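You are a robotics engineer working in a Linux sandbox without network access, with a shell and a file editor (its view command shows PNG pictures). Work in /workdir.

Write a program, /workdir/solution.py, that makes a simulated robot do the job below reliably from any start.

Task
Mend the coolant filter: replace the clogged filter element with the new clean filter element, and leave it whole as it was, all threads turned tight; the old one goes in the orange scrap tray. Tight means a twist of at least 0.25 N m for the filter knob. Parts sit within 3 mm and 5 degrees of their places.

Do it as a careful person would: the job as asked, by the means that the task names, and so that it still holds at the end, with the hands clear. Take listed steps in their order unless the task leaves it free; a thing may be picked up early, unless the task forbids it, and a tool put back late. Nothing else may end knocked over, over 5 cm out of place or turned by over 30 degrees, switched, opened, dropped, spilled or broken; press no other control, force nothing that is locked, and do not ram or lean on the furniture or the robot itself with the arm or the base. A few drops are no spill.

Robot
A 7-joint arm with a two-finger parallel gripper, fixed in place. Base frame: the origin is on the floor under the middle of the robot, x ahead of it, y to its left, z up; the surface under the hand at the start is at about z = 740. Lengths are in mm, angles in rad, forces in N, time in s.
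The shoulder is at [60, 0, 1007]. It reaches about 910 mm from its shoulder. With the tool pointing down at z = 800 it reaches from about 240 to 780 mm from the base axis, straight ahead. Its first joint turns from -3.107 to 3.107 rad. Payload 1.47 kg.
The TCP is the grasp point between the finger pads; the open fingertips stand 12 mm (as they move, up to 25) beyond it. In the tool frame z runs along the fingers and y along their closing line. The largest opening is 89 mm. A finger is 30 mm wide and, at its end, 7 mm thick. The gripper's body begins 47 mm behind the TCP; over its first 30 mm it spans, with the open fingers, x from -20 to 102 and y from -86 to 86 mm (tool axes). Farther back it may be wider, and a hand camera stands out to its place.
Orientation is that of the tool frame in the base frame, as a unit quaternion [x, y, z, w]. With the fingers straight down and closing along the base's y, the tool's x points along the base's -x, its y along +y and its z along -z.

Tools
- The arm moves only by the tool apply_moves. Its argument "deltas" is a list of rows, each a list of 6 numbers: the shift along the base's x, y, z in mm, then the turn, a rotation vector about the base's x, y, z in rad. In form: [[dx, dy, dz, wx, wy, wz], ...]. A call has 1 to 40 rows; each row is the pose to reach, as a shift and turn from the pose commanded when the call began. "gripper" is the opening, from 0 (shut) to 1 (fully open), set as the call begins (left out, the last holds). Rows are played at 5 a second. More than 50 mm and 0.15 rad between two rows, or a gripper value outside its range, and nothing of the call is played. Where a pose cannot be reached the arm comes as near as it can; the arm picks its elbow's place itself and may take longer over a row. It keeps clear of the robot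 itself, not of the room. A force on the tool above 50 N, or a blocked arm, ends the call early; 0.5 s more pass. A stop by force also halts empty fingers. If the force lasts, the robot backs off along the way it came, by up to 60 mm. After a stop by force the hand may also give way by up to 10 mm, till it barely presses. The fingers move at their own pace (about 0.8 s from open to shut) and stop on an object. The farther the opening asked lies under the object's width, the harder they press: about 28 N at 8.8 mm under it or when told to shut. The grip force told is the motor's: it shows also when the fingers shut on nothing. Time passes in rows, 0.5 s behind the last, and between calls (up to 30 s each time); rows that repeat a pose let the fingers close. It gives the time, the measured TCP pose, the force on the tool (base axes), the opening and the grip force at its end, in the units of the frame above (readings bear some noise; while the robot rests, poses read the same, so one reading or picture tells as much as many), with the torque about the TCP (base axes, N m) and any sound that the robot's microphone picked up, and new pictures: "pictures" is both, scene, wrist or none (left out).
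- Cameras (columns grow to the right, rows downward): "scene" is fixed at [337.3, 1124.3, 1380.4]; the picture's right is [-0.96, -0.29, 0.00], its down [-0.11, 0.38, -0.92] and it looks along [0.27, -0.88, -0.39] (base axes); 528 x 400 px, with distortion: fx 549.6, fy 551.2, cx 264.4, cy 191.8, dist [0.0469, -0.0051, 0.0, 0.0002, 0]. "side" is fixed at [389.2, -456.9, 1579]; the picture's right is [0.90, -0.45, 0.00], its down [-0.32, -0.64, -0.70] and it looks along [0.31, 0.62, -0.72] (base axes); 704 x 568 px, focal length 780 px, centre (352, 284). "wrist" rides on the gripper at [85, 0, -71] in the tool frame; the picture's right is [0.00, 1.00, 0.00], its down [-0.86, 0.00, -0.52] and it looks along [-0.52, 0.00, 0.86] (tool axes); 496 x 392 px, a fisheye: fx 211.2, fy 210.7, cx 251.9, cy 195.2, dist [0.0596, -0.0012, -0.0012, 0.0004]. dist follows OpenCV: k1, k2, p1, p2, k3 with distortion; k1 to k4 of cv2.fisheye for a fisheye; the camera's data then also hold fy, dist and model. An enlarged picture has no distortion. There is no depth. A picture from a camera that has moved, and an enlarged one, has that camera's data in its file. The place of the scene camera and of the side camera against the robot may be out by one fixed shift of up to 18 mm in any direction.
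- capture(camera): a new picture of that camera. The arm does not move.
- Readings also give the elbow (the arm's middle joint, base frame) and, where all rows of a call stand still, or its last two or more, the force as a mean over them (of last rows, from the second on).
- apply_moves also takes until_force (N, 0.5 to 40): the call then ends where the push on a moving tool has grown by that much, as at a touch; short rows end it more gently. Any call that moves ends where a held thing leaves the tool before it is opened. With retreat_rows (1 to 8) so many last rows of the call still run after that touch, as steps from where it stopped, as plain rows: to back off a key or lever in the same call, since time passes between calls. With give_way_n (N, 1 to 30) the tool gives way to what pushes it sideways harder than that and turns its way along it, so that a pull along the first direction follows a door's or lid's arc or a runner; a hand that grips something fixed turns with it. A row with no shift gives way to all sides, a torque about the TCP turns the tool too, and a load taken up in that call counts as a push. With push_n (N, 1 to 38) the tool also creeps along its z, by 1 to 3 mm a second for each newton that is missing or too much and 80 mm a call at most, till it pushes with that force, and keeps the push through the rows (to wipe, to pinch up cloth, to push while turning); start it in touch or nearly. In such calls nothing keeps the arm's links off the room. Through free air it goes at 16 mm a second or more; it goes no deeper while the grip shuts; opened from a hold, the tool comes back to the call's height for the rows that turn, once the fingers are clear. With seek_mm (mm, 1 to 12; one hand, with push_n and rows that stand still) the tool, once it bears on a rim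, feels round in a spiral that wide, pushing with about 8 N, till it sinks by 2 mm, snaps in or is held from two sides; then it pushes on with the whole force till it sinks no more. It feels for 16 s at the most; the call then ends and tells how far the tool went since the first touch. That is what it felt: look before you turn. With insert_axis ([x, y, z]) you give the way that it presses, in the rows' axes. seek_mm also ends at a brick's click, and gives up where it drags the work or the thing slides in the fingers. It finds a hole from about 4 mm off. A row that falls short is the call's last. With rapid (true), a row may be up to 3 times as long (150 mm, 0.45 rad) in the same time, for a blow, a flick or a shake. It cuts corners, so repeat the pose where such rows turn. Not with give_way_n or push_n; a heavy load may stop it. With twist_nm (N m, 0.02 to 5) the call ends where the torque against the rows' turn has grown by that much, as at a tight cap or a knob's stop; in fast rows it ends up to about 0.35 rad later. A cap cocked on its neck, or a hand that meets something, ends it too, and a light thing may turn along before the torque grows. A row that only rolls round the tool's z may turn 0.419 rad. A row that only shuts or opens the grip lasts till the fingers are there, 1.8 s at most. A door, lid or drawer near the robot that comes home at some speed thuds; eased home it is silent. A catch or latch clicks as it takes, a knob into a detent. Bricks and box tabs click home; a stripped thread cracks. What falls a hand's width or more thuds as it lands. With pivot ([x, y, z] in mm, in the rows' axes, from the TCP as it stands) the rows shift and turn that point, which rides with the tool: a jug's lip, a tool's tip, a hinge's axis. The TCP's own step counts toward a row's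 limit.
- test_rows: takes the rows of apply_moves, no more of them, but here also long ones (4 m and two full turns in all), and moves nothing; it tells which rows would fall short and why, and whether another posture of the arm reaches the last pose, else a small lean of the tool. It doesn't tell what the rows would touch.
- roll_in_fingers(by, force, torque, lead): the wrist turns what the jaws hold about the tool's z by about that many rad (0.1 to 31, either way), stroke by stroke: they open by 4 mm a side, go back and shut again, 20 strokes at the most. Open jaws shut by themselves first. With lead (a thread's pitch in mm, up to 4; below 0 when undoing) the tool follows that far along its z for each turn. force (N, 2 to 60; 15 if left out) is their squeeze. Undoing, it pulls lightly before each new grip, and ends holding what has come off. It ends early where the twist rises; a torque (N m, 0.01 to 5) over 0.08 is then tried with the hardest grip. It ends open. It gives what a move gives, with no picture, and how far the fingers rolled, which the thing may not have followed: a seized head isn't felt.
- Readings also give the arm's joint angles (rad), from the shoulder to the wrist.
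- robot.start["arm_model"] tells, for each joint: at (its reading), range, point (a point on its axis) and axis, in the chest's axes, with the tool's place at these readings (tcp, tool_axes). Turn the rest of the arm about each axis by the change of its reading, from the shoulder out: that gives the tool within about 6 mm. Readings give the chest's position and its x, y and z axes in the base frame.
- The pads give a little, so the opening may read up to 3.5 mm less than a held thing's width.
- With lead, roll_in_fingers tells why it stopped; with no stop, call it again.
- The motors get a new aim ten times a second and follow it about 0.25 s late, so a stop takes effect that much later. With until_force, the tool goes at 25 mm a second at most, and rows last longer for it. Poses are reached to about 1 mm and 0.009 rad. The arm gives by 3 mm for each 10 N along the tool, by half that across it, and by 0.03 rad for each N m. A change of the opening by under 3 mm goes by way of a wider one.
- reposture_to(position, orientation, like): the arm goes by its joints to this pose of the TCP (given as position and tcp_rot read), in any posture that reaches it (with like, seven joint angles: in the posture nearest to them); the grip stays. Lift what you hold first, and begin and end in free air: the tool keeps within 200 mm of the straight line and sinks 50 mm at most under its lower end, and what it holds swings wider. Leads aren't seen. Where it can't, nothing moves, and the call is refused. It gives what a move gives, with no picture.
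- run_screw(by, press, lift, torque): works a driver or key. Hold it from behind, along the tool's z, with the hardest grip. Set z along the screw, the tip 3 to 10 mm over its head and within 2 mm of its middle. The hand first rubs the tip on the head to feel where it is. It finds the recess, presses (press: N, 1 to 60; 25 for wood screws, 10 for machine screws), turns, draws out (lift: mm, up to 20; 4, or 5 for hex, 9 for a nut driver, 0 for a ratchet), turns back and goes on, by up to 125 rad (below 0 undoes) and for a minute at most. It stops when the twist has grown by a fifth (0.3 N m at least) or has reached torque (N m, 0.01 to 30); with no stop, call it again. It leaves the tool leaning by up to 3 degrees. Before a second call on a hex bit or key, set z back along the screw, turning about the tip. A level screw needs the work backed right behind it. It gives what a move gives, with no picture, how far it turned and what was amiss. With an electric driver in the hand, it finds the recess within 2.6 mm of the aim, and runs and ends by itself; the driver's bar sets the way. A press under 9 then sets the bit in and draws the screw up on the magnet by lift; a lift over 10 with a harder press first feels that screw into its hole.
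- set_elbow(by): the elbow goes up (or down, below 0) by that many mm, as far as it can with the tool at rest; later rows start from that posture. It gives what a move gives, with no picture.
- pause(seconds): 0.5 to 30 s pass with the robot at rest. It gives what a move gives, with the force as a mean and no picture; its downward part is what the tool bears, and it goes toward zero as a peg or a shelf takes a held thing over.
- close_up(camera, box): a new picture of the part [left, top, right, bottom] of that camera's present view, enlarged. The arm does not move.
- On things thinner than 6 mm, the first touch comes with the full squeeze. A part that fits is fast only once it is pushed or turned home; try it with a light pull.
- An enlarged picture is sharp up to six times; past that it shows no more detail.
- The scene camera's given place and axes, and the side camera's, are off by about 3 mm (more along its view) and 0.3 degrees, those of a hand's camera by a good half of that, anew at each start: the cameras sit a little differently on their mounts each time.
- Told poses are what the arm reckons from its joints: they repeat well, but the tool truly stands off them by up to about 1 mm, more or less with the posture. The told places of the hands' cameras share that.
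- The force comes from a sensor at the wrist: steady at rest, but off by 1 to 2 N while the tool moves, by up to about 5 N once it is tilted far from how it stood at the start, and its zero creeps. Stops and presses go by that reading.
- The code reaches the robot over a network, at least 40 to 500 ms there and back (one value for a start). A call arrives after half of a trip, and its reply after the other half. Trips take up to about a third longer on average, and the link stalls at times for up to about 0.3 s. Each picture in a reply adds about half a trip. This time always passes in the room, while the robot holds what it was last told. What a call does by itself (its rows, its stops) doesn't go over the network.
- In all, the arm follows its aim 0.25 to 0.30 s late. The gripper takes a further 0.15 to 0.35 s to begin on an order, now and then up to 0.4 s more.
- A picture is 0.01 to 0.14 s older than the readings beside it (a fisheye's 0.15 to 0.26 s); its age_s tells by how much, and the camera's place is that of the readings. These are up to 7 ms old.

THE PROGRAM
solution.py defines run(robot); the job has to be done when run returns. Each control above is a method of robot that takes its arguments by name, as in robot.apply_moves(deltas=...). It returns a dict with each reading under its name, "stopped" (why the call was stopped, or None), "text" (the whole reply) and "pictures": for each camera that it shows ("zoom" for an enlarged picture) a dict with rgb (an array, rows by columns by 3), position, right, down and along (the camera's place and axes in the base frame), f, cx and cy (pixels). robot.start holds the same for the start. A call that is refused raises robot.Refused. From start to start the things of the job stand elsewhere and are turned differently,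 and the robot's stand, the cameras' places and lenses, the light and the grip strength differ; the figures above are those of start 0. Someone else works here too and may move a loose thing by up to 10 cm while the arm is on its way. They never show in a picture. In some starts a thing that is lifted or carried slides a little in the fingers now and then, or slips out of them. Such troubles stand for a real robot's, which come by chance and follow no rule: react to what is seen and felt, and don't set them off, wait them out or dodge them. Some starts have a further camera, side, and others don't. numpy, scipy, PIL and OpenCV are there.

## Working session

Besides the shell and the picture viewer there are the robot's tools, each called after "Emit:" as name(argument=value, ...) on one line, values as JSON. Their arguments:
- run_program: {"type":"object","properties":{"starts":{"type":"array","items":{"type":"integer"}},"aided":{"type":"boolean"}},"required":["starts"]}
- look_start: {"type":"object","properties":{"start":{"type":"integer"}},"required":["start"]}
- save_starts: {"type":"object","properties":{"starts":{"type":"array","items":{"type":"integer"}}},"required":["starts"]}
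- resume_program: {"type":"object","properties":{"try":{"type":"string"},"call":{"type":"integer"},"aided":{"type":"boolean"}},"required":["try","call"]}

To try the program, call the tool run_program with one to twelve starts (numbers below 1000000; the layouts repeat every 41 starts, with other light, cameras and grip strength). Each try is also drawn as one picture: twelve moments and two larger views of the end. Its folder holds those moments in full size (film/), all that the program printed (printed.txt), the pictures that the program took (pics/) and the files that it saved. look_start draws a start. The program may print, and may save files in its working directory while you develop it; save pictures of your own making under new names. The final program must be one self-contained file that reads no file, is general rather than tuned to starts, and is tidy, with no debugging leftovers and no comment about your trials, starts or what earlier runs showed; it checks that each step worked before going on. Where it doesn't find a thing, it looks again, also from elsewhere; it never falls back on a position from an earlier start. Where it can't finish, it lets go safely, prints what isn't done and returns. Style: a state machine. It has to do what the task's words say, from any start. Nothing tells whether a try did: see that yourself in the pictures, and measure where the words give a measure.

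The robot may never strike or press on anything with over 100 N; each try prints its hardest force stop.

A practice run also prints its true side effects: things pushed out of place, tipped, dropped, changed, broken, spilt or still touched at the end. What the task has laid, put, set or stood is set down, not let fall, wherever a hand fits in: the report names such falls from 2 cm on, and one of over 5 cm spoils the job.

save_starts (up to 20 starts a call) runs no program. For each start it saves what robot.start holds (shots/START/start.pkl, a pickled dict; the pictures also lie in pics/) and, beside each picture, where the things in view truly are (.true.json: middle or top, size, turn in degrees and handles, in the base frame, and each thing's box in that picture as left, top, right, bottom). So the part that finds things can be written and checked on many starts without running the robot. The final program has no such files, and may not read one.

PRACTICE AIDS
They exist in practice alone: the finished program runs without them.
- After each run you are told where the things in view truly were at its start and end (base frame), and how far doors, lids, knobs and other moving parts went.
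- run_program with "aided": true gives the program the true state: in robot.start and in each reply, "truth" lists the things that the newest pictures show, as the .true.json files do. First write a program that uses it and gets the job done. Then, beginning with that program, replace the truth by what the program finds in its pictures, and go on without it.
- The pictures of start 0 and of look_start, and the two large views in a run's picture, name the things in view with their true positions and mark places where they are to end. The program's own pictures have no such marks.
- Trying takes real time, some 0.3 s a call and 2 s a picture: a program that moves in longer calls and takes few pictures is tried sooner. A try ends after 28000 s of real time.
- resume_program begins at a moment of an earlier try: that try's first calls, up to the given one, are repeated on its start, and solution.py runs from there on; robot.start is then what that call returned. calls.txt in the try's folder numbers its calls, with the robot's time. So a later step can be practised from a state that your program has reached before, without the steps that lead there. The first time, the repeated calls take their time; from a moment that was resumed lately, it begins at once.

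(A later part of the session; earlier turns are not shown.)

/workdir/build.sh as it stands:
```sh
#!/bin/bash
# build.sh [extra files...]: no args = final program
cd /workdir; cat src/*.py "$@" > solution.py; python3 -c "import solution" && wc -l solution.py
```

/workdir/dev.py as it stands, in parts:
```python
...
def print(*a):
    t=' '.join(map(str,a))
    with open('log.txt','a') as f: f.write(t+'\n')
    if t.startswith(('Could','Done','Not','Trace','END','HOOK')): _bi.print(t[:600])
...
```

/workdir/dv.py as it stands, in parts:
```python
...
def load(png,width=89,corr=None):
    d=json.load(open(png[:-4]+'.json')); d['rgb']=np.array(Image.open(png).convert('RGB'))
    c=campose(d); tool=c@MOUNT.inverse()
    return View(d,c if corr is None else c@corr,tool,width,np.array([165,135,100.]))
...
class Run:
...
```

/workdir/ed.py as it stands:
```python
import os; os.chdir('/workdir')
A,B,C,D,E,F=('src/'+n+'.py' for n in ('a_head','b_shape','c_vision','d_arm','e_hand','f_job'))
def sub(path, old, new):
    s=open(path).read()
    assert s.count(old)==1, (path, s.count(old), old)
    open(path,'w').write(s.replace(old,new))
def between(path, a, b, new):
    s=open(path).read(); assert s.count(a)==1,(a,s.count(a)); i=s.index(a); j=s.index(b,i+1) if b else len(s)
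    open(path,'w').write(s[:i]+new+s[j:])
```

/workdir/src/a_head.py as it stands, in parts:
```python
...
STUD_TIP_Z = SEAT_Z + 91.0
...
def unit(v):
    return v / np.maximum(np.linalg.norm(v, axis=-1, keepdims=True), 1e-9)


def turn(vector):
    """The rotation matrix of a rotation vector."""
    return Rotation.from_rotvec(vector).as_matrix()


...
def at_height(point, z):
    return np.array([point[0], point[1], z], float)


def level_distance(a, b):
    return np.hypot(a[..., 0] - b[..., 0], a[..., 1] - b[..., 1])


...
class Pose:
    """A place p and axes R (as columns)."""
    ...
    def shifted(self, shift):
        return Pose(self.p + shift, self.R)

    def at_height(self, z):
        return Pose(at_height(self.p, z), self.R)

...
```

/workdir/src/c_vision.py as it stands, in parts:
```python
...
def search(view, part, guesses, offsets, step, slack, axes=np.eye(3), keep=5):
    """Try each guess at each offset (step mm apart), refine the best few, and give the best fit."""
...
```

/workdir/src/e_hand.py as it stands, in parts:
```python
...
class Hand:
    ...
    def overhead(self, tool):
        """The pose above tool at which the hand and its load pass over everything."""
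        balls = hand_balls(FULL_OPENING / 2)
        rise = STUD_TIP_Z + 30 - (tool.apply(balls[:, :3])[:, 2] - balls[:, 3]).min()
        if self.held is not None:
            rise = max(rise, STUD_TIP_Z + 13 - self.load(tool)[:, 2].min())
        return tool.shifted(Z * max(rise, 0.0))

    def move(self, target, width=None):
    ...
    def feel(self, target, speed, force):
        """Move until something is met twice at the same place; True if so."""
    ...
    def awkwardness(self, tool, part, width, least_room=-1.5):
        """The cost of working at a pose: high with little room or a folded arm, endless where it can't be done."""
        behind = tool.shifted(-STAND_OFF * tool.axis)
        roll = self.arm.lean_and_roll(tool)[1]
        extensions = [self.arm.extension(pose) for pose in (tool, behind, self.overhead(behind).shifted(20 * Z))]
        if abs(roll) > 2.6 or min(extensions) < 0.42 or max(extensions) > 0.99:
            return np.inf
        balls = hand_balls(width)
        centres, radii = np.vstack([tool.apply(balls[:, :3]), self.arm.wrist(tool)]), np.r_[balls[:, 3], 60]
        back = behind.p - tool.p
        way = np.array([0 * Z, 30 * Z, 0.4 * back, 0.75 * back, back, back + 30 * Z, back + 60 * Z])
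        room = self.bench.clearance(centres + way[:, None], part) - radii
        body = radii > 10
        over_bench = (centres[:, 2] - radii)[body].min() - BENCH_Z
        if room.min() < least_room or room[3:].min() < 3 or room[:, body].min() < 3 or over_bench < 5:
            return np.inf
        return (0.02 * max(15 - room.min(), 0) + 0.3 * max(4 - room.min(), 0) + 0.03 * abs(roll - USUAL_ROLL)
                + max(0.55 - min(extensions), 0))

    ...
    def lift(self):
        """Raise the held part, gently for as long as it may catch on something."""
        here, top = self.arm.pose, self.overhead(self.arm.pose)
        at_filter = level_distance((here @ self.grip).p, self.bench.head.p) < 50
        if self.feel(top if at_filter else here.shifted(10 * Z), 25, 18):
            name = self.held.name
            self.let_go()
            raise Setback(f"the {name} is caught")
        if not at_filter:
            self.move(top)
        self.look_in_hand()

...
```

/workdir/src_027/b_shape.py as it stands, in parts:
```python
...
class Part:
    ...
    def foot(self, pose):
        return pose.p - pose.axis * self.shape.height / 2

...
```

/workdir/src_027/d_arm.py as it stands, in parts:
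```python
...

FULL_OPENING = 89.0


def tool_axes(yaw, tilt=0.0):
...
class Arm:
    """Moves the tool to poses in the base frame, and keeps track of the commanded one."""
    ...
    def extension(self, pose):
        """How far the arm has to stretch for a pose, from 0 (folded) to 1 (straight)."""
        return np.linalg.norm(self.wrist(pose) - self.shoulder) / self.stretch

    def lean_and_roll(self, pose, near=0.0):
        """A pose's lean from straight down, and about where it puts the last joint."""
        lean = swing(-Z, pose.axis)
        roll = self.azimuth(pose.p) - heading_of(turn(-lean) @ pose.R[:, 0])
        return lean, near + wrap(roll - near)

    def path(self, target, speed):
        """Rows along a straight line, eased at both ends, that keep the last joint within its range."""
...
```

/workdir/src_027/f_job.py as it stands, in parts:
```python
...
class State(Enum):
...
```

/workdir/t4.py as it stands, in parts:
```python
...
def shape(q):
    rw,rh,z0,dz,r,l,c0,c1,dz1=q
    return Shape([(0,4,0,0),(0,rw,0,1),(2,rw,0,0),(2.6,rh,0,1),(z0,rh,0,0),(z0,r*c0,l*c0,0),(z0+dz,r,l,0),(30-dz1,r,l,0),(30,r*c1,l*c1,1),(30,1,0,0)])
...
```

```bash
cd /workdir && grep -h "out of reach, appr" runs/0[12]*/log.txt | cut -c1-400 | sed 's/F=.*q=\[/q=[/' | awk 'NR%1==0' | head -40; grep -c "out of reach, appr" runs/0[12]*/log.txt | grep -v ":0"; cat > t28.py <<'EOF'
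import glob,pickle,numpy as np,re
exec(''.join(open(f).read() for f in sorted(glob.glob('/workdir/src/*.py'))))
np.set_printoptions(precision=2,suppress=True)
import dv
class Rb: start=pickle.load(open(sorted(glob.glob('shots/*/start.pkl'))[0],'rb'))
a=Arm(Rb); print(a.shoulder,a.stretch,a.wrist_in_tool)
for f in sorted(glob.glob('shots/*/start.pkl')):
    Rb.start=pickle.load(open(f,'rb')); print(f,Arm(Rb).shoulder,end='; ')
r=dv.Run('027_start221')
for v in r.views:
    if v['call'] in (130,133,143): P=Pose(*v['measured']); print(v['call'],P.p,P.axis,a.extension(P),a.extension(P.at_height(921)))
EOF
python3 t28.py
```

```text
   [171] t=548.5 7  p=[730.2, -16.4, 920.5] F=[0.3, -0.4, 0.0] M=[0.07, 0.06, 0.01] w=53.6 g=0.1 q7=-3.058 out of reach, approached as far as the arm can: row 5 (row 5: joint 1, 7 at its end (1 is at the shoulder); short by 3.0 mm and 0.087 rad)
   [18] t=38.0 set_elbow {'by': 150} p=[729.8, -19.4, 930.9] q=[-2.9, -0.8, 2.7, 1.0, 0.3, 1.4, -1.7] el=[305.0, 31.0, 1173.0] q7=-1.719 out of reach, approached as far as the arm can: row 1
   [26] t=51.2 set_elbow {'by': 150} p=[729.7, -20.3, 929.8] q=[-2.9, -0.9, 2.6, 1.0, 0.4, 1.4, -1.8] el=[308.0, 40.0, 1167.0] q7=-1.759 out of reach, approached as far as the arm can: row 1
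   [34] t=64.5 set_elbow {'by': 150} p=[730.1, -19.9, 930.2] q=[-2.9, -0.8, 2.6, 1.0, 0.4, 1.4, -1.7] el=[307.0, 38.0, 1168.0] q7=-1.747 out of reach, approached as far as the arm can: row 1
   [42] t=78.1 set_elbow {'by': 150} p=[729.2, -19.9, 929.6] q=[-2.8, -0.9, 2.4, 1.0, 0.5, 1.4, -1.8] el=[308.0, 51.0, 1163.0] q7=-1.805 out of reach, approached as far as the arm can: row 1
   [60] t=135.3 set_elbow {'by': 150} p=[730.0, -19.6, 930.4] q=[-3.0, -0.8, 2.9, 1.0, 0.2, 1.4, -1.6] el=[305.0, 12.0, 1176.0] q7=-1.639 out of reach, approached as far as the arm can: row 1
   [63] t=138.8 7  p=[729.0, -20.2, 1024.0] q=[-3.1, -1.0, 2.6, 0.4, 0.4, 1.8, -1.7] el=[331.0, -3.0, 1131.0] q7=-1.669 out of reach, approached as far as the arm can: row 5 (row 5: joint 1 at its end (1 is at the shoulder); short by 15.0 mm and 0.0 rad)
   [68] t=145.2 set_elbow {'by': 150} p=[729.2, -20.0, 930.5] q=[-3.0, -0.8, 2.9, 1.0, 0.2, 1.4, -1.6] el=[303.0, 12.0, 1178.0] q7=-1.649 out of reach, approached as far as the arm can: row 1
   [76] t=158.8 set_elbow {'by': 150} p=[730.1, -20.4, 930.0] q=[-3.0, -0.8, 2.9, 1.0, 0.2, 1.4, -1.7] el=[305.0, 13.0, 1176.0] q7=-1.655 out of reach, approached as far as the arm can: row 1
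   [84] t=172.5 set_elbow {'by': 150} p=[731.5, -14.2, 936.5] q=[-3.1, -0.8, 2.9, 1.0, 0.1, 1.3, -1.6] el=[303.0, 11.0, 1179.0] q7=-1.639 out of reach, approached as far as the arm can: row 1
   [90] t=178.9 set_elbow {'by': 150} p=[729.4, -20.2, 929.3] q=[-3.0, -0.8, 2.9, 1.0, 0.2, 1.3, -1.7] el=[303.0, 15.0, 1178.0] q7=-1.656 out of reach, approached as far as the arm can: row 1
   [98] t=192.6 set_elbow {'by': 150} p=[730.0, -22.5, 929.8] q=[-3.1, -0.8, 2.9, 1.0, 0.1, 1.3, -1.6] el=[304.0, 9.0, 1177.0] q7=-1.635 out of reach, approached as far as the arm can: row 1
   [106] t=205.9 set_elbow {'by': 150} p=[729.7, -19.0, 930.3] q=[-2.9, -0.9, 2.5, 1.0, 0.4, 1.4, -1.8] el=[308.0, 41.0, 1167.0] q7=-1.765 out of reach, approached as far as the arm can: row 1
   [114] t=219.5 set_elbow {'by': 150} p=[729.6, -20.4, 929.7] q=[-3.0, -0.8, 2.9, 1.0, 0.2, 1.4, -1.7] el=[304.0, 13.0, 1177.0] q7=-1.651 out of reach, approached as far as the arm can: row 1
   [132] t=276.3 set_elbow {'by': 150} p=[729.6, -20.0, 929.9] q=[-2.9, -0.8, 2.6, 1.0, 0.4, 1.4, -1.8] el=[307.0, 40.0, 1168.0] q7=-1.758 out of reach, approached as far as the arm can: row 1
   [135] t=279.8 7  p=[729.8, -20.2, 1022.9] q=[-3.0, -1.0, 2.5, 0.4, 0.5, 1.8, -1.7] el=[331.0, -2.0, 1131.0] q7=-1.686 out of reach, approached as far as the arm can: row 5 (row 5: joint 1 at its end (1 is at the shoulder); short by 17.0 mm and 0.0 rad)
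   [140] t=286.4 set_elbow {'by': 150} p=[729.1, -19.5, 929.4] q=[-2.8, -0.9, 2.3, 1.0, 0.6, 1.4, -1.8] el=[310.0, 57.0, 1159.0] q7=-1.827 out of reach, approached as far as the arm can: row 1
   [148] t=300.1 set_elbow {'by': 150} p=[729.1, -19.9, 929.6] q=[-2.8, -0.9, 2.3, 1.0, 0.6, 1.4, -1.8] el=[310.0, 59.0, 1157.0] q7=-1.836 out of reach, approached as far as the arm can: row 1
   [156] t=313.5 set_elbow {'by': 150} p=[729.9, -20.0, 929.9] q=[-2.9, -0.8, 2.7, 1.0, 0.4, 1.4, -1.7] el=[307.0, 32.0, 1170.0] q7=-1.724 out of reach, approached as far as the arm can: row 1
   [164] t=326.7 set_elbow {'by': 150} p=[729.9, -22.3, 930.5] q=[-2.9, -0.8, 2.6, 1.0, 0.4, 1.4, -1.8] el=[307.0, 39.0, 1169.0] q7=-1.759 out of reach, approached as far as the arm can: row 1
   [182] t=383.8 set_elbow {'by': 150} p=[729.6, -19.9, 930.1] q=[-2.9, -0.8, 2.6, 1.0, 0.4, 1.4, -1.7] el=[307.0, 38.0, 1168.0] q7=-1.749 out of reach, approached as far as the arm can: row 1
   [185] t=387.3 7  p=[728.8, -19.8, 1029.8] q=[-3.0, -1.0, 2.5, 0.4, 0.6, 1.8, -1.7] el=[332.0, -7.0, 1127.0] q7=-1.682 out of reach, approached as far as the arm can: row 5 (row 5: joint 1 at its end (1 is at the shoulder); short by 9.0 mm and 0.017 rad)
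   [190] t=393.4 set_elbow {'by': 150} p=[729.0, -20.2, 930.3] q=[-2.9, -0.9, 2.6, 1.0, 0.4, 1.4, -1.8] el=[308.0, 40.0, 1167.0] q7=-1.759 out of reach, approached as far as the arm can: row 1
   [198] t=406.6 set_elbow {'by': 150} p=[729.4, -19.7, 930.8] q=[-2.9, -0.8, 2.6, 1.0, 0.4, 1.4, -1.7] el=[307.0, 37.0, 1169.0] q7=-1.747 out of reach, approached as far as the arm can: row 1
   [206] t=420.2 set_elbow {'by': 150} p=[730.0, -20.4, 930.3] q=[-3.1, -0.8, 2.9, 1.0, 0.2, 1.3, -1.6] el=[304.0, 10.0, 1177.0] q7=-1.641 out of reach, approached as far as the arm can: row 1
   [214] t=433.4 set_elbow {'by': 150} p=[729.5, -19.7, 930.3] q=[-2.9, -0.8, 2.6, 1.0, 0.4, 1.4, -1.8] el=[307.0, 41.0, 1168.0] q7=-1.765 out of reach, approached as far as the arm can: row 1
   [232] t=490.2 set_elbow {'by': 150} p=[729.6, -20.0, 930.1] q=[-2.9, -0.8, 2.6, 1.0, 0.4, 1.4, -1.8] el=[306.0, 39.0, 1169.0] q7=-1.751 out of reach, approached as far as the arm can: row 1
   [235] t=494.2 7  p=[729.0, -19.8, 1021.7] q=[-3.0, -1.0, 2.5, 0.4, 0.6, 1.8, -1.7] el=[332.0, -3.0, 1128.0] q7=-1.691 out of reach, approached as far as the arm can: row 5 (row 5: joint 1 at its end (1 is at the shoulder); short by 18.0 mm and 0.0 rad)
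   [240] t=500.6 set_elbow {'by': 150} p=[729.8, -19.9, 930.3] q=[-2.9, -0.8, 2.7, 1.0, 0.4, 1.4, -1.7] el=[306.0, 32.0, 1171.0] q7=-1.726 out of reach, approached as far as the arm can: row 1
   [248] t=514.4 set_elbow {'by': 150} p=[729.8, -20.2, 930.4] q=[-3.1, -0.8, 2.9, 1.0, 0.2, 1.4, -1.6] el=[304.0, 11.0, 1177.0] q7=-1.648 out of reach, approached as far as the arm can: row 1
   [256] t=527.7 set_elbow {'by': 150} p=[729.7, -20.2, 930.1] q=[-2.9, -0.8, 2.6, 1.0, 0.4, 1.4, -1.8] el=[308.0, 39.0, 1168.0] q7=-1.758 out of reach, approached as far as the arm can: row 1
   [264] t=541.4 set_elbow {'by': 150} p=[729.7, -20.1, 930.2] q=[-3.0, -0.8, 2.9, 1.0, 0.2, 1.3, -1.6] el=[304.0, 11.0, 1178.0] q7=-1.644 out of reach, approached as far as the arm can: row 1
   [282] t=598.5 set_elbow {'by': 150} p=[729.8, -20.0, 930.4] q=[-3.1, -0.8, 2.9, 1.0, 0.2, 1.3, -1.6] el=[304.0, 11.0, 1178.0] q7=-1.637 out of reach, approached as far as the arm can: row 1
   [285] t=602.0 7  p=[729.0, -20.0, 1023.3] q=[-3.1, -1.0, 2.6, 0.4, 0.4, 1.8, -1.7] el=[332.0, -5.0, 1128.0] q7=-1.663 out of reach, approached as far as the arm can: row 5 (row 5: joint 1 at its end (1 is at the shoulder); short by 16.0 mm and 0.0 rad)
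   [290] t=608.4 set_elbow {'by': 150} p=[729.8, -20.4, 929.6] q=[-3.1, -0.8, 2.9, 1.0, 0.2, 1.3, -1.7] el=[304.0, 11.0, 1178.0] q7=-1.653 out of reach, approached as far as the arm can: row 1
   [298] t=621.9 set_elbow {'by': 150} p=[729.6, -19.9, 930.6] q=[-3.1, -0.8, 2.9, 1.0, 0.2, 1.4, -1.6] el=[304.0, 10.0, 1177.0] q7=-1.635 out of reach, approached as far as the arm can: row 1
   [306] t=635.1 set_elbow {'by': 150} p=[729.9, -19.8, 930.2] q=[-2.9, -0.8, 2.6, 1.0, 0.4, 1.4, -1.8] el=[308.0, 38.0, 1168.0] q7=-1.752 out of reach, approached as far as the arm can: row 1
   [314] t=648.4 set_elbow {'by': 150} p=[729.8, -20.3, 930.0] q=[-2.9, -0.9, 2.5, 1.0, 0.5, 1.4, -1.8] el=[308.0, 42.0, 1167.0] q7=-1.775 out of reach, approached as far as the arm can: row 1
   [332] t=705.4 set_elbow {'by': 150} p=[729.7, -20.2, 930.7] q=[-2.9, -0.8, 2.5, 1.0, 0.4, 1.4, -1.8] el=[307.0, 41.0, 1168.0] q7=-1.763 out of reach, approached as far as the arm can: row 1
   [335] t=709.0 7  p=[729.4, -19.6, 1020.7] q=[-3.0, -1.0, 2.5, 0.4, 0.5, 1.8, -1.7] el=[331.0, -1.0, 1130.0] q7=-1.686 out of reach, approached as far as the arm can: row 5 (row 5: joint 1 at its end (1 is at the shoulder); short by 18.0 mm and 0.0 rad)
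runs/015_start49/log.txt:1
runs/016_start49/log.txt:45
runs/016_start59/log.txt:5
runs/017_start14/log.txt:12
runs/017_start15/log.txt:8
runs/023_start129/log.txt:1
runs/027_start221/log.txt:2
[  59.9    0.  1007.1] 648.7953652640497 [  60.97   45.47 -246.83]
shots/0/start.pkl [  59.9    0.  1007.1]; shots/1/start.pkl [  59.9    0.  1006.9]; shots/10/start.pkl [  59.9    0.  1007. ]; shots/11/start.pkl [  60.1   -0.2 1007. ]; shots/12/start.pkl [  60.1    0.  1007.1]; shots/13/start.pkl [  60.     0.2 1007. ]; shots/14/start.pkl [  60.    -0.1 1007.1]; shots/15/start.pkl [  59.9    0.  1007. ]; shots/16/start.pkl [  60.1    0.  1007.1]; shots/17/start.pkl [  59.9    0.  1007.1]; shots/18/start.pkl [  60.2    0.1 1007.1]; shots/19/start.pkl [  60.1    0.  1007. ]; shots/2/start.pkl [  59.9    0.1 1006.8]; shots/3/start.pkl [  60.2    0.  1007.2]; shots/4/start.pkl [  60.2    0.2 1007.1]; shots/5/start.pkl [  59.9   -0.2 1007. ]; shots/6/start.pkl [  60.1    0.  1006.9]; shots/7/start.pkl [  60.    -0.1 1007. ]; shots/8/start.pkl [  59.9   -0.1 1007.1]; shots/9/start.pkl [  60.1    0.  1007. ]; 130 [799.2 -66.2 854.4] [ 0.24  0.24 -0.94] 0.9570215388905943 0.9727764718648415
133 [821.2 -53.9 799.1] [ 0.24  0.24 -0.94] 0.98242928916946 1.0022908387442877
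143 [816.8 -53.9 938.5] [ 0.24  0.24 -0.94] 0.9999981603686877 0.9942692440881807
```

```bash
cd /workdir && cat > /tmp/e.py <<'EOF'
import sys; sys.path.insert(0,'/workdir')
from ed import *
sub(D,'''FULL_OPENING = 89.0
''','''FULL_OPENING = 89.0
FOLDED, STRETCHED = 0.42, 0.99      # the extensions between which the arm works well
''')
sub(D,'''    def lean_and_roll(self, pose, near=0.0):''','''    def within_reach(self, pose):
        """The pose, drawn in on its level if it would stretch the arm too far."""
        excess = max(self.extension(pose) - STRETCHED, 0.0) * self.stretch
        return pose.shifted(excess * unit(at_height(self.shoulder - pose.p, 0)))

    def lean_and_roll(self, pose, near=0.0):''')
sub(E,'''        return tool.shifted(Z * max(rise, 0.0))
''','''        return self.arm.within_reach(tool.shifted(Z * max(rise, 0.0)))
''')
sub(E,'min(extensions) < 0.42 or max(extensions) > 0.99','min(extensions) < FOLDED or max(extensions) > STRETCHED')
sub(E,'''        if self.feel(top if at_filter else here.shifted(10 * Z), 25, 18):''','''        if self.feel(here.at_height(top.p[2]) if at_filter else here.shifted(10 * Z), 25, 18):''')
EOF
python3 /tmp/e.py && cat > h_near.py <<'EOF'

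def _hook(job,spy):
    rng=np.random.default_rng()
    hand,arm=job.hand,job.arm; p0=arm.play
    steps=[rng.choice([State.REMOVE_KNOB,State.START_KNOB]),rng.choice([State.REMOVE_BOWL,State.FIT_BOWL]),rng.choice([State.SCRAP_ELEMENT,State.FIT_ELEMENT])]
    todo={s:rng.uniform(4,20) for s in steps}
    def play(poses,**o):
        if hand.held is not None and job.step in todo and 'gripper' not in o and 'push_n' not in o:
            f=hand.held.foot(arm.pose@hand.grip)
            if level_distance(f,job.bench.head.p)<5 and f[2]>STUD_TIP_Z+10:
                r=todo.pop(job.step); w=arm.width
                p0([arm.pose.shifted(r*turn(rng.uniform(0,6.28)*Z)@X)]*2); f=hand.held.foot(arm.pose@hand.grip)
                p0([arm.pose]*2,gripper=(w+6)/89); spy.pause(seconds=1)
                print('HOOK dropped',hand.held.name,'foot',f-at_height(job.bench.head.p,STUD_TIP_Z))
                p0([arm.pose]*2,gripper=(2*hand.held.shape.radius-14)/89)
                return False
        return p0(poses,**o)
    arm.play=play
EOF
./build.sh dev.py h_near.py
```

```text
1792 solution.py
```

Emit:
run_program(starts=[247,248,250,251,253,254,256,258,260,262,263,265], aided=true)

```text
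start 247: the program ran to its end; ended at 1021 s after 438 calls; force stops 0; side effects: none; picture: runs/028_start247/film.png
truly, at the start (base frame, mm): clean filter element middle [591.0, 26.0, 775.0], turned 129.0 degrees; filter bowl middle [730.0, 130.0, 817.0], turned -90.0 degrees; filter knob middle [729.0, 130.0, 873.0], turned -90.0 degrees; orange scrap tray top [629.0, 367.0, 744.0], turned -58.0 degrees; scrap tray middle [629.0, 367.0, 757.0], turned -58.0 degrees
truly, at the end (base frame, mm): clean filter element middle [729.0, 130.0, 811.0], turned 150.0 degrees; filter bowl middle [730.0, 130.0, 817.0], turned -109.0 degrees; filter knob middle [730.0, 129.0, 873.0], turned 11.0 degrees; clogged filter element middle [629.0, 373.0, 779.0], turned -71.0 degrees; orange scrap tray top [629.0, 367.0, 744.0], turned -58.0 degrees
HOOK dropped knob foot [-13.46   5.63  20.67]
Could not unscrew the knob and set it aside: a move was stopped: None
HOOK dropped clean element foot [-18.69  -4.37  12.94]
Could not fit the clean element: a move was stopped: None
HOOK dropped bowl foot [ 7.28 14.99 12.89]
Could not put the bowl back: a move was stopped: None
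Could not put the bowl back: the bowl is not between the fingers
Could not put the bowl back: a move was stopped: stopped in row 8: the held thing left the tool; the commanded pose is now the measured one
Could not put the bowl back: a move was stopped: stopped in row 9: the held thing left the tool; the commanded pose is now the measured one
Done: the element is changed, the old one is in the tray, the knob bears 0.56 N m.
END INSPECT {'REMOVE_KNOB': 1, 'FIT_ELEMENT': 1, 'FIT_BOWL': 4}

start 248: the program ran to its end; ended at 978 s after 355 calls; force stops 0; side effects: none; picture: runs/028_start248/film.png
truly, at the start (base frame, mm): clean filter element middle [444.0, -83.0, 775.0], turned -170.0 degrees; filter bowl middle [680.0, -20.0, 817.0], turned -90.0 degrees; filter knob middle [679.0, -20.0, 873.0], turned -90.0 degrees; orange scrap tray top [565.0, 181.0, 744.0], turned -99.0 degrees
truly, at the end (base frame, mm): clean filter element middle [681.0, -20.0, 811.0], turned -152.0 degrees; filter bowl middle [680.0, -20.0, 817.0], turned -78.0 degrees; filter knob middle [681.0, -20.0, 873.0], turned 75.0 degrees; clogged filter element middle [567.0, 184.0, 779.0], turned -54.0 degrees; orange scrap tray top [565.0, 181.0, 744.0], turned -99.0 degrees; scrap tray middle [565.0, 181.0, 757.0], turned -99.0 degrees
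HOOK dropped knob foot [ -9.04 -12.43  20.06]
Could not unscrew the knob and set it aside: a move was stopped: None
HOOK dropped bowl foot [ 9.05 13.86 13.17]
Could not lift off the bowl: a move was stopped: None
HOOK dropped clean element foot [ 1.36 -6.96 12.93]
Could not fit the clean element: a move was stopped: None
Could not put the bowl back: a move was stopped: stopped in row 9: the held thing left the tool; the commanded pose is now the measured one
Done: the element is changed, the old one is in the tray, the knob bears 0.43 N m.
END INSPECT {'REMOVE_KNOB': 1, 'REMOVE_BOWL': 1, 'FIT_ELEMENT': 1, 'FIT_BOWL': 1}

start 250: the program ran to its end; ended at 1091 s after 421 calls; force stops 0; side effects: none; picture: runs/028_start250/film.png
truly, at the start (base frame, mm): clean filter element middle [750.0, -208.0, 775.0], turned 173.0 degrees; filter bowl middle [730.0, 30.0, 817.0], turned -90.0 degrees; filter knob middle [729.0, 30.0, 873.0], turned -90.0 degrees; orange scrap tray top [595.0, 271.0, 744.0], turned -126.0 degrees; scrap tray middle [595.0, 271.0, 757.0], turned -126.0 degrees
truly, at the end (base frame, mm): clean filter element middle [746.0, -313.0, 762.0], turned 178.0 degrees; filter bowl middle [763.0, -210.0, 768.0], turned 10.0 degrees; filter knob middle [582.0, 20.0, 755.0], turned 77.0 degrees; clogged filter element middle [730.0, 31.0, 811.0], turned -89.0 degrees; orange scrap tray top [595.0, 271.0, 744.0], turned -126.0 degrees; scrap tray middle [595.0, 271.0, 757.0], turned -126.0 degrees
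HOOK dropped bowl foot [ -0.82 -17.2   12.72]
Could not lift off the bowl: a move was stopped: None
Could not lift off the bowl: the bowl is out of reach
Could not lift off the bowl: the bowl is out of reach
Could not lift off the bowl: the bowl is out of reach
Could not lift off the bowl: the bowl is out of reach
Could not lift off the bowl: the bowl is nowhere to be seen
Could not lift off the bowl: the bowl is nowhere to be seen
Could not lift off the bowl: the bowl is nowhere to be seen
Not done: lift off the bowl; put the clogged element in the scrap tray; fit the clean element; put the bowl back; start the knob on its thread; screw the knob down; make sure that the knob is tight; look the work over
END REMOVE_BOWL {'REMOVE_BOWL': 8}

start 251: the program ran to its end; ended at 940 s after 354 calls; force stops 0; side effects: none; picture: runs/028_start251/film.png
truly, at the start (base frame, mm): clean filter element middle [489.0, 82.0, 775.0], turned -140.0 degrees; filter bowl middle [630.0, 80.0, 817.0], turned -90.0 degrees; filter knob middle [629.0, 80.0, 873.0], turned -90.0 degrees; orange scrap tray top [645.0, 328.0, 744.0], turned -103.0 degrees
truly, at the end (base frame, mm): clean filter element middle [631.0, 80.0, 811.0], turned -146.0 degrees; filter bowl middle [630.0, 81.0, 817.0], turned -143.0 degrees; filter knob middle [630.0, 79.0, 873.0], turned 17.0 degrees; clogged filter element middle [644.0, 329.0, 779.0], turned -80.0 degrees; orange scrap tray top [645.0, 328.0, 744.0], turned -103.0 degrees
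HOOK dropped knob foot [ 0.25 -5.19 20.05]
Could not unscrew the knob and set it aside: a move was stopped: None
HOOK dropped clogged element foot [-2.01  4.14 12.62]
Could not put the clogged element in the scrap tray: a move was stopped: None
HOOK dropped bowl foot [ 8.54  0.78 12.97]
Could not put the bowl back: a move was stopped: None
Done: the element is changed, the old one is in the tray, the knob bears 0.43 N m.
END INSPECT {'REMOVE_KNOB': 1, 'SCRAP_ELEMENT': 1, 'FIT_BOWL': 1}

start 253: the program ran to its end; ended at 1000 s after 378 calls; force stops 0; side effects: none; picture: runs/028_start253/film.png
truly, at the start (base frame, mm): clean filter element middle [460.0, 59.0, 775.0], turned -159.0 degrees; filter bowl middle [630.0, 130.0, 817.0], turned -90.0 degrees; filter knob middle [629.0, 130.0, 873.0], turned -90.0 degrees; orange scrap tray top [614.0, 378.0, 744.0], turned -80.0 degrees
truly, at the end (base frame, mm): clean filter element middle [630.0, 130.0, 811.0], turned -161.0 degrees; filter bowl middle [631.0, 130.0, 817.0], turned -151.0 degrees; filter knob middle [631.0, 131.0, 873.0], turned 157.0 degrees; clogged filter element middle [618.0, 382.0, 766.0], turned -130.0 degrees; orange scrap tray top [614.0, 378.0, 744.0], turned -80.0 degrees
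HOOK dropped knob foot [-18.9   -3.27  20.57]
Could not unscrew the knob and set it aside: a move was stopped: None
Could not lift off the bowl: the bowl slipped out of the fingers
HOOK dropped bowl foot [-13.07   3.45  14.56]
Could not lift off the bowl: a move was stopped: None
HOOK dropped clogged element foot [ 13.96 -16.31  14.33]
Could not put the clogged element in the scrap tray: a move was stopped: None
Done: the element is changed, the old one is in the tray, the knob bears 0.47 N m.
END INSPECT {'REMOVE_KNOB': 1, 'REMOVE_BOWL': 2, 'SCRAP_ELEMENT': 1}

start 254: the program ran to its end; ended at 1509 s after 660 calls; force stops 0; side effects: none; picture: runs/028_start254/film.png
truly, at the start (base frame, mm): clean filter element middle [644.0, -111.0, 775.0], turned 95.0 degrees; filter bowl middle [730.0, -20.0, 817.0], turned -90.0 degrees; filter knob middle [729.0, -20.0, 873.0], turned -90.0 degrees; orange scrap tray top [607.0, 224.0, 744.0], turned -85.0 degrees
truly, at the end (base frame, mm): clean filter element middle [730.0, -20.0, 811.0], turned 37.0 degrees; filter bowl middle [882.0, 287.0, 768.0], turned -162.0 degrees; filter knob middle [678.0, -135.0, 755.0], turned 15.0 degrees; clogged filter element middle [608.0, 224.0, 779.0], turned -57.0 degrees; orange scrap tray top [607.0, 224.0, 744.0], turned -85.0 degrees; scrap tray middle [607.0, 224.0, 757.0], turned -85.0 degrees
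HOOK dropped knob foot [ -8.69 -10.34  19.96]
Could not unscrew the knob and set it aside: a move was stopped: None
HOOK dropped clogged element foot [ 9.33 -2.9  12.36]
Could not put the clogged element in the scrap tray: a move was stopped: None
Could not put the bowl back: the bowl slipped out of the fingers
HOOK dropped bowl foot [ 6.95  9.7  12.99]
Could not put the bowl back: a move was stopped: None
Could not put the bowl back: the bowl is out of reach
Could not put the bowl back: the bowl is out of reach
Could not put the bowl back: the bowl is out of reach
Could not put the bowl back: the bowl is nowhere to be seen
Could not put the bowl back: the bowl is nowhere to be seen
Could not put the bowl back: the bowl is nowhere to be seen
Not done: put the bowl back; start the knob on its thread; screw the knob down; make sure that the knob is tight; look the work over
END FIT_BOWL {'REMOVE_KNOB': 1, 'SCRAP_ELEMENT': 1, 'FIT_BOWL': 8}

start 256: the program ran to its end; ended at 928 s after 331 calls; force stops 0; side effects: cf bowl is still touched; picture: runs/028_start256/film.png
truly, at the start (base frame, mm): clean filter element middle [583.0, -34.0, 775.0], turned -152.0 degrees; filter bowl middle [630.0, 130.0, 817.0], turned -90.0 degrees; filter knob middle [629.0, 130.0, 873.0], turned -90.0 degrees; orange scrap tray top [487.0, 233.0, 744.0], turned -125.0 degrees; scrap tray middle [487.0, 233.0, 757.0], turned -125.0 degrees
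truly, at the end (base frame, mm): clean filter element middle [631.0, 130.0, 811.0], turned -127.0 degrees; filter bowl middle [180.0, 165.0, 758.0], turned 179.0 degrees; filter knob middle [499.0, 5.0, 755.0], turned 109.0 degrees; clogged filter element middle [474.0, 240.0, 779.0], turned -74.0 degrees; orange scrap tray top [462.0, 253.0, 744.0], turned -132.0 degrees; scrap tray middle [462.0, 253.0, 757.0], turned -132.0 degrees
HOOK dropped clogged element foot [16.6  -4.35 12.78]
Could not put the clogged element in the scrap tray: a move was stopped: None
HOOK dropped bowl foot [-15.54   1.05  12.98]
Could not put the bowl back: a move was stopped: None
Could not put the bowl back: the bowl is nowhere to be seen
Could not put the bowl back: the bowl is nowhere to be seen
Could not put the bowl back: the bowl is nowhere to be seen
Not done: put the bowl back; start the knob on its thread; screw the knob down; make sure that the knob is tight; look the work over
END FIT_BOWL {'SCRAP_ELEMENT': 1, 'FIT_BOWL': 4}

start 258: the program ran to its end; ended at 1027 s after 403 calls; force stops 0; side effects: none; picture: runs/028_start258/film.png
truly, at the start (base frame, mm): clean filter element middle [607.0, 30.0, 775.0], turned -4.0 degrees; filter bowl middle [730.0, 30.0, 817.0], turned -90.0 degrees; filter knob middle [729.0, 30.0, 873.0], turned -90.0 degrees; orange scrap tray top [626.0, 197.0, 744.0], turned -122.0 degrees
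truly, at the end (base frame, mm): clean filter element middle [730.0, 31.0, 811.0], turned -13.0 degrees; filter bowl middle [731.0, 30.0, 817.0], turned -103.0 degrees; filter knob middle [731.0, 31.0, 873.0], turned 148.0 degrees; clogged filter element middle [627.0, 201.0, 779.0], turned -84.0 degrees; orange scrap tray top [626.0, 197.0, 744.0], turned -122.0 degrees
Could not put the clogged element in the scrap tray: the clogged element slipped out of the fingers
HOOK dropped clogged element foot [15.05  4.45 12.16]
Could not put the clogged element in the scrap tray: a move was stopped: None
HOOK dropped bowl foot [ 0.59  5.86 12.92]
Could not put the bowl back: a move was stopped: None
HOOK dropped knob foot [ -7.54 -13.92  20.55]
Could not start the knob on its thread: a move was stopped: None
Done: the element is changed, the old one is in the tray, the knob bears 0.55 N m.
END INSPECT {'SCRAP_ELEMENT': 2, 'FIT_BOWL': 1, 'START_KNOB': 1}

start 260: the program ran to its end; ended at 4122 s after 1292 calls; force stops 0; side effects: none; picture: runs/028_start260/film.png
truly, at the start (base frame, mm): clean filter element middle [646.0, -67.0, 775.0], turned -127.0 degrees; filter bowl middle [680.0, 80.0, 817.0], turned -90.0 degrees; filter knob middle [679.0, 80.0, 873.0], turned -90.0 degrees; orange scrap tray top [621.0, 339.0, 744.0], turned -95.0 degrees
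truly, at the end (base frame, mm): clean filter element middle [680.0, 80.0, 811.0], turned -117.0 degrees; filter bowl middle [680.0, 80.0, 817.0], turned -88.0 degrees; filter knob middle [743.0, 34.0, 755.0], turned 59.0 degrees; clogged filter element middle [619.0, 345.0, 766.0], turned -71.0 degrees; orange scrap tray top [618.0, 343.0, 744.0], turned -95.0 degrees; scrap tray middle [618.0, 343.0, 757.0], turned -95.0 degrees
HOOK dropped clogged element foot [ 3.98  9.96 12.59]
Could not put the clogged element in the scrap tray: a move was stopped: None
Could not put the clogged element in the scrap tray: a move was stopped: stopped in row 7: the held thing left the tool; the commanded pose is now the measured one
HOOK dropped bowl foot [ 1.8  -3.85 12.88]
Could not put the bowl back: a move was stopped: None
HOOK dropped knob foot [ 2.68 -6.83 20.44]
Could not start the knob on its thread: a move was stopped: None
Could not start the knob on its thread: the knob is out of reach
Could not start the knob on its thread: the knob is out of reach
Could not start the knob on its thread: the knob is out of reach
Could not start the knob on its thread: the knob is out of reach
Could not start the knob on its thread: the knob is out of reach
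Could not start the knob on its thread: the knob is out of reach
Could not start the knob on its thread: the knob is out of reach
Could not start the knob on its thread: the knob is nowhere to be seen
Could not start the knob on its thread: the knob is out of reach
Could not start the knob on its thread: the knob is nowhere to be seen
Could not start the knob on its thread: the knob is nowhere to be seen
Not done: start the knob on its thread; screw the knob down; make sure that the knob is tight; look the work over
END START_KNOB {'SCRAP_ELEMENT': 2, 'FIT_BOWL': 1, 'START_KNOB': 12}

start 262: the program ran to its end; ended at 1049 s after 404 calls; force stops 0; side effects: none; picture: runs/028_start262/film.png
truly, at the start (base frame, mm): clean filter element middle [814.0, -49.0, 775.0], turned -139.0 degrees; filter bowl middle [680.0, -20.0, 817.0], turned -90.0 degrees; filter knob middle [679.0, -20.0, 873.0], turned -90.0 degrees; orange scrap tray top [556.0, 201.0, 744.0], turned -128.0 degrees
truly, at the end (base frame, mm): clean filter element middle [679.0, -20.0, 811.0], turned -45.0 degrees; filter bowl middle [681.0, -20.0, 817.0], turned -82.0 degrees; filter knob middle [680.0, -21.0, 873.0], turned -1.0 degrees; clogged filter element middle [560.0, 200.0, 779.0], turned -58.0 degrees; orange scrap tray top [556.0, 201.0, 744.0], turned -128.0 degrees; scrap tray middle [556.0, 201.0, 757.0], turned -128.0 degrees
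HOOK dropped clean element foot [-13.19  -6.58  13.06]
Could not fit the clean element: a move was stopped: None
HOOK dropped bowl foot [11.44 -0.45 12.97]
Could not put the bowl back: a move was stopped: None
HOOK dropped knob foot [ -2.34 -10.67  20.56]
Could not start the knob on its thread: a move was stopped: None
Done: the element is changed, the old one is in the tray, the knob bears 0.47 N m.
END INSPECT {'FIT_ELEMENT': 1, 'FIT_BOWL': 1, 'START_KNOB': 1}

start 263: the program ran to its end; ended at 822 s after 316 calls; force stops 0; side effects: none; picture: runs/028_start263/film.png
truly, at the start (base frame, mm): clean filter element middle [557.0, 164.0, 775.0], turned 71.0 degrees; filter bowl middle [680.0, 80.0, 817.0], turned -90.0 degrees; filter knob middle [679.0, 80.0, 873.0], turned -90.0 degrees; orange scrap tray top [666.0, 289.0, 744.0], turned -91.0 degrees
truly, at the end (base frame, mm): clean filter element middle [681.0, 81.0, 811.0], turned 50.0 degrees; filter bowl middle [680.0, 81.0, 817.0], turned -61.0 degrees; filter knob middle [681.0, 81.0, 873.0], turned 115.0 degrees; clogged filter element middle [665.0, 288.0, 779.0], turned -109.0 degrees; orange scrap tray top [666.0, 289.0, 744.0], turned -91.0 degrees
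HOOK dropped clogged element foot [-15.85   1.67  12.81]
Could not put the clogged element in the scrap tray: a move was stopped: None
HOOK dropped bowl foot [-5.89 -5.19 12.98]
Could not put the bowl back: a move was stopped: None
HOOK dropped knob foot [15.79  4.27 20.86]
Could not start the knob on its thread: a move was stopped: None
Done: the element is changed, the old one is in the tray, the knob bears 0.46 N m.
END INSPECT {'SCRAP_ELEMENT': 1, 'FIT_BOWL': 1, 'START_KNOB': 1}

start 265: the program ran to its end; ended at 931 s after 319 calls; force stops 0; side effects: none; picture: runs/028_start265/film.png
truly, at the start (base frame, mm): clean filter element middle [680.0, -100.0, 775.0], turned 162.0 degrees; filter bowl middle [730.0, 80.0, 817.0], turned -90.0 degrees; filter knob middle [729.0, 80.0, 873.0], turned -90.0 degrees; orange scrap tray top [612.0, 258.0, 744.0], turned -69.0 degrees; scrap tray middle [612.0, 258.0, 757.0], turned -69.0 degrees
truly, at the end (base frame, mm): clean filter element middle [730.0, 80.0, 811.0], turned 172.0 degrees; filter bowl middle [730.0, 81.0, 817.0], turned -101.0 degrees; filter knob middle [731.0, 81.0, 873.0], turned 154.0 degrees; clogged filter element middle [603.0, 282.0, 766.0], turned 170.0 degrees; orange scrap tray top [603.0, 280.0, 744.0], turned -59.0 degrees
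HOOK dropped knob foot [-18.71   2.31  20.23]
Could not unscrew the knob and set it aside: a move was stopped: None
HOOK dropped clogged element foot [-11.61  14.9   12.93]
Could not put the clogged element in the scrap tray: a move was stopped: None
HOOK dropped bowl foot [-3.18 -3.79 12.99]
Could not put the bowl back: a move was stopped: None
Done: the element is changed, the old one is in the tray, the knob bears 0.48 N m.
END INSPECT {'REMOVE_KNOB': 1, 'SCRAP_ELEMENT': 1, 'FIT_BOWL': 1}
```

```bash
cd /workdir; cat > near.py <<'EOF'
import sys,re
on=False
for l in open('runs/'+sys.argv[1]+'/log.txt'):
    if 'HOOK dropped '+sys.argv[2] in l: on=True
    if not on: continue
    m=re.search(r'err=\[(.*?)\]',l)
    if l.startswith('Could'): print(l.strip()[:200])
    if not m: continue
    e=[float(x) for x in m[1].split()]
    if sum(x*x for x in e)**.5<45 and float(re.search(r'sup=([\d.]+)',l)[1])>0.45: print(l.strip()[:220])
EOF
python3 near.py 028_start260 knob > /tmp/o.txt; head -40 /tmp/o.txt;  python3 near.py 028_start250 bowl > /tmp/o.txt; head -8 /tmp/o.txt
```

```text
Could not start the knob on its thread: a move was stopped: None
FIT [271] knob n=90 p=[743.39  33.22 755.61] ax=[-0.53  0.85  0.01] tilt=89.6 sup=0.70 col=0.64 intool=[ 46.67  30.71 483.41] lean=-58.2 err=[ 1.39  0.22 -2.39] ttilt=89 1.1s
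FIT [274] knob n=8 p=[741.93  32.34 758.69] ax=[-0.49  0.87  0.01] tilt=89.7 sup=0.80 col=0.54 intool=[ 5.   -4.01 99.27] lean=-170.1 err=[-0.07 -0.66  0.69] ttilt=89 0.4s
FIT [290] knob n=90 p=[745.    35.25 750.37] ax=[-0.19  0.92  0.34] tilt=70.2 sup=0.76 col=0.59 intool=[ 45.17  29.02 488.73] lean=12.9 err=[ 2.    1.25 -4.63] ttilt=70 1.0s
Could not start the knob on its thread: the knob is out of reach
FIT [300] knob n=90 p=[744.    35.3  751.97] ax=[-0.21  0.92  0.33] tilt=70.5 sup=0.77 col=0.59 intool=[ 45.15  28.85 486.86] lean=11.0 err=[ 1.    1.3  -3.03] ttilt=70 1.1s
FIT [306] knob n=90 p=[742.06  35.55 755.03] ax=[-0.2   0.92  0.35] tilt=69.8 sup=0.87 col=0.66 intool=[ -73.6  -231.94  307.08] lean=-22.1 err=[-0.94  1.55  0.03] ttilt=70 1.4s
Could not start the knob on its thread: the knob is out of reach
FIT [322] knob n=90 p=[742.01  35.23 752.28] ax=[-0.22  0.92  0.33] tilt=70.9 sup=0.76 col=0.60 intool=[ 42.    27.84 486.07] lean=9.2 err=[-0.99  1.23 -2.72] ttilt=70 1.1s
FIT [328] knob n=90 p=[741.94  36.79 753.99] ax=[-0.21  0.92  0.34] tilt=70.0 sup=0.82 col=0.66 intool=[ -75.24 -234.    306.6 ] lean=-22.5 err=[-1.06  2.79 -1.01] ttilt=70 1.5s
FIT [368] knob n=90 p=[744.03  35.11 751.98] ax=[-0.2   0.92  0.34] tilt=70.3 sup=0.77 col=0.61 intool=[ 45.05  28.95 486.93] lean=12.4 err=[ 1.03  1.11 -3.02] ttilt=70 1.0s
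FIT [374] knob n=90 p=[742.02  36.23 753.17] ax=[-0.2   0.92  0.34] tilt=70.2 sup=0.85 col=0.68 intool=[ -75.6  -232.47  308.35] lean=-22.6 err=[-0.98  2.23 -1.83] ttilt=70 1.4s
Could not start the knob on its thread: the knob is out of reach
FIT [396] knob n=90 p=[744.76  34.68 751.44] ax=[-0.2   0.92  0.34] tilt=70.2 sup=0.75 col=0.63 intool=[ 45.99  30.3  487.6 ] lean=12.4 err=[ 1.76  0.68 -3.56] ttilt=70 1.1s
FIT [402] knob n=90 p=[740.54  34.32 757.27] ax=[-0.21  0.91  0.35] tilt=69.5 sup=0.86 col=0.65 intool=[ -73.72 -230.71  304.17] lean=-22.1 err=[-2.46  0.32  2.27] ttilt=70 1.4s
FIT [418] knob n=90 p=[744.42  31.52 748.11] ax=[-0.2   0.92  0.34] tilt=69.9 sup=0.52 col=0.51 intool=[-112.61  259.51  291.07] lean=61.5 err=[ 1.42 -2.48 -6.89] ttilt=70 1.3s
FIT [430] knob n=90 p=[742.76  36.18 754.52] ax=[-0.2   0.91  0.36] tilt=69.1 sup=0.80 col=0.62 intool=[  13.2  -392.65  406.47] lean=-30.3 err=[-0.24  2.18 -0.48] ttilt=70 1.3s
Could not start the knob on its thread: the knob is out of reach
FIT [446] knob n=90 p=[743.12  34.88 752.87] ax=[-0.21  0.92  0.33] tilt=70.9 sup=0.79 col=0.59 intool=[ 44.69  29.16 485.56] lean=9.7 err=[ 0.12  0.88 -2.13] ttilt=70 1.4s
FIT [452] knob n=90 p=[742.58  36.83 753.77] ax=[-0.21  0.92  0.34] tilt=70.4 sup=0.80 col=0.67 intool=[ -74.55 -234.13  307.6 ] lean=-23.2 err=[-0.42  2.83 -1.23] ttilt=70 1.4s
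FIT [481] knob n=90 p=[743.17  36.37 753.51] ax=[-0.2   0.91  0.35] tilt=69.5 sup=0.80 col=0.63 intool=[  12.54 -392.72  407.44] lean=-30.9 err=[ 0.17  2.37 -1.49] ttilt=70 1.3s
FIT [505] knob n=90 p=[743.44  35.88 752.91] ax=[-0.21  0.92  0.34] tilt=70.4 sup=0.77 col=0.55 intool=[ 45.24  27.06 486.32] lean=11.6 err=[ 0.44  1.88 -2.09] ttilt=70 1.4s
FIT [511] knob n=90 p=[742.3   36.2  752.56] ax=[-0.21  0.92  0.34] tilt=70.4 sup=0.80 col=0.61 intool=[ -75.45 -232.35  309.48] lean=-23.1 err=[-0.7   2.2  -2.44] ttilt=70 1.4s
FIT [548] knob n=90 p=[743.96  34.9  752.7 ] ax=[-0.2   0.92  0.33] tilt=70.5 sup=0.78 col=0.59 intool=[ 46.18  29.41 486.03] lean=11.7 err=[ 0.96  0.9  -2.3 ] ttilt=70 1.2s
FIT [554] knob n=90 p=[741.75  36.51 756.06] ax=[-0.2   0.91  0.35] tilt=69.6 sup=0.85 col=0.66 intool=[ -73.83 -234.53  304.73] lean=-21.7 err=[-1.25  2.51  1.06] ttilt=70 1.3s
FIT [582] knob n=90 p=[743.56  36.32 754.79] ax=[-0.21  0.91  0.35] tilt=69.6 sup=0.84 col=0.65 intool=[  14.42 -393.39  406.01] lean=-31.0 err=[ 0.56  2.32 -0.21] ttilt=70 1.4s
FIT [607] knob n=90 p=[744.04  35.63 752.2 ] ax=[-0.21  0.92  0.34] tilt=70.3 sup=0.76 col=0.58 intool=[ 45.47  27.88 486.82] lean=11.8 err=[ 1.04  1.63 -2.8 ] ttilt=70 1.5s
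FIT [613] knob n=90 p=[742.18  35.73 753.31] ax=[-0.21  0.92  0.34] tilt=70.4 sup=0.84 col=0.65 intool=[ -74.98 -231.9   308.73] lean=-23.3 err=[-0.82  1.73 -1.69] ttilt=70 1.3s
FIT [629] knob n=90 p=[743.8   33.56 750.26] ax=[-0.2   0.91  0.35] tilt=69.4 sup=0.47 col=0.55 intool=[-110.72  257.15  290.2 ] lean=60.6 err=[ 0.8  -0.44 -4.74] ttilt=70 1.3s
FIT [641] knob n=90 p=[741.49  36.06 754.31] ax=[-0.21  0.91  0.35] tilt=69.3 sup=0.81 col=0.63 intool=[  10.46 -391.57  406.33] lean=-30.8 err=[-1.51  2.06 -0.69] ttilt=70 1.2s
FIT [666] knob n=90 p=[744.12  35.91 751.99] ax=[-0.2   0.92  0.33] tilt=70.4 sup=0.80 col=0.56 intool=[ 45.54  26.87 487.25] lean=11.7 err=[ 1.12  1.91 -3.01] ttilt=70 1.3s
FIT [672] knob n=90 p=[742.43  36.35 752.64] ax=[-0.21  0.92  0.34] tilt=70.0 sup=0.85 col=0.64 intool=[ -75.11 -232.74  309.04] lean=-23.0 err=[-0.57  2.35 -2.36] ttilt=70 1.3s
FIT [700] knob n=90 p=[737.88  35.39 754.58] ax=[-0.22  0.91  0.34] tilt=70.1 sup=0.74 col=0.69 intool=[   9.32 -389.44  404.07] lean=-31.9 err=[-5.12  1.39 -0.42] ttilt=70 1.4s
FIT [725] knob n=90 p=[743.13  35.24 753.07] ax=[-0.22  0.92  0.32] tilt=71.1 sup=0.75 col=0.62 intool=[ 44.53  28.69 485.46] lean=8.4 err=[ 0.13  1.24 -1.93] ttilt=70 1.5s
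FIT [731] knob n=90 p=[742.82  35.37 755.31] ax=[-0.21  0.91  0.35] tilt=69.7 sup=0.83 col=0.64 intool=[ -71.64 -231.94  307.34] lean=-22.4 err=[-0.18  1.37  0.31] ttilt=70 1.2s
FIT [759] knob n=90 p=[743.48  36.9  753.53] ax=[-0.21  0.91  0.35] tilt=69.8 sup=0.78 col=0.62 intool=[  12.48 -394.    407.12] lean=-31.7 err=[ 0.48  2.9  -1.47] ttilt=70 1.4s
Could not start the knob on its thread: the knob is out of reach
FIT [782] knob n=90 p=[743.45  35.2  752.23] ax=[-0.21  0.92  0.33] tilt=71.0 sup=0.78 col=0.65 intool=[ 44.5   28.76 486.57] lean=10.9 err=[ 0.45  1.2  -2.77] ttilt=70 1.1s
FIT [788] knob n=90 p=[743.01  36.85 752.8 ] ax=[-0.21  0.92  0.34] tilt=70.1 sup=0.88 col=0.69 intool=[ -74.28 -233.74  308.9 ] lean=-22.8 err=[ 0.01  2.85 -2.2 ] ttilt=70 1.3s
FIT [816] knob n=90 p=[741.11  35.89 755.02] ax=[-0.21  0.91  0.35] tilt=69.5 sup=0.79 col=0.57 intool=[  11.21 -391.31  405.38] lean=-30.9 err=[-1.89  1.89  0.02] ttilt=70 1.0s
Could not lift off the bowl: a move was stopped: None
FIT [79] bowl n=25 p=[ 761.8  -211.27  765.48] ax=[-0.17  0.99 -0.01] tilt=90.4 sup=0.96 col=0.99 intool=[ 47.19 277.25 472.24] lean=-64.5 err=[-1.2  -1.27 -2.52] ttilt=90 0.7s
Could not lift off the bowl: the bowl is out of reach
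FIT [84] bowl n=25 p=[ 761.68 -211.22  765.64] ax=[-0.17  0.99 -0.01] tilt=90.4 sup=0.97 col=0.99 intool=[ 47.16 277.19 472.04] lean=-64.5 err=[-1.32 -1.22 -2.36] ttilt=90 0.6s
FIT [95] bowl n=25 p=[ 761.8  -216.66  767.01] ax=[-0.15  0.99 -0.07] tilt=94.0 sup=0.65 col=0.93 intool=[ 10.48   5.43 343.94] lean=-68.3 err=[-1.2  -6.66 -0.99] ttilt=90 0.6s
FIT [98] bowl n=25 p=[ 760.83 -210.43  766.51] ax=[-0.17  0.98 -0.01] tilt=90.7 sup=0.84 col=1.00 intool=[  7.87  -0.3  342.96] lean=-60.7 err=[-2.17 -0.43 -1.49] ttilt=90 0.5s
FIT [106] bowl n=25 p=[ 760.45 -202.25  770.39] ax=[-0.17  0.99 -0.02] tilt=91.4 sup=0.58 col=1.00 intool=[-172.62  479.64  229.66] lean=126.3 err=[-2.55  7.75  2.39] ttilt=90 0.7s
FIT [106] bowl n=206 p=[ 759.5  -198.77  772.92] ax=[-0.19  0.97  0.12] tilt=82.9 sup=0.53 col=0.85 intool=[-170.8   476.08  227.8 ] lean=93.5 err=[-3.5  11.23  4.92] ttilt=90 1.6s
```

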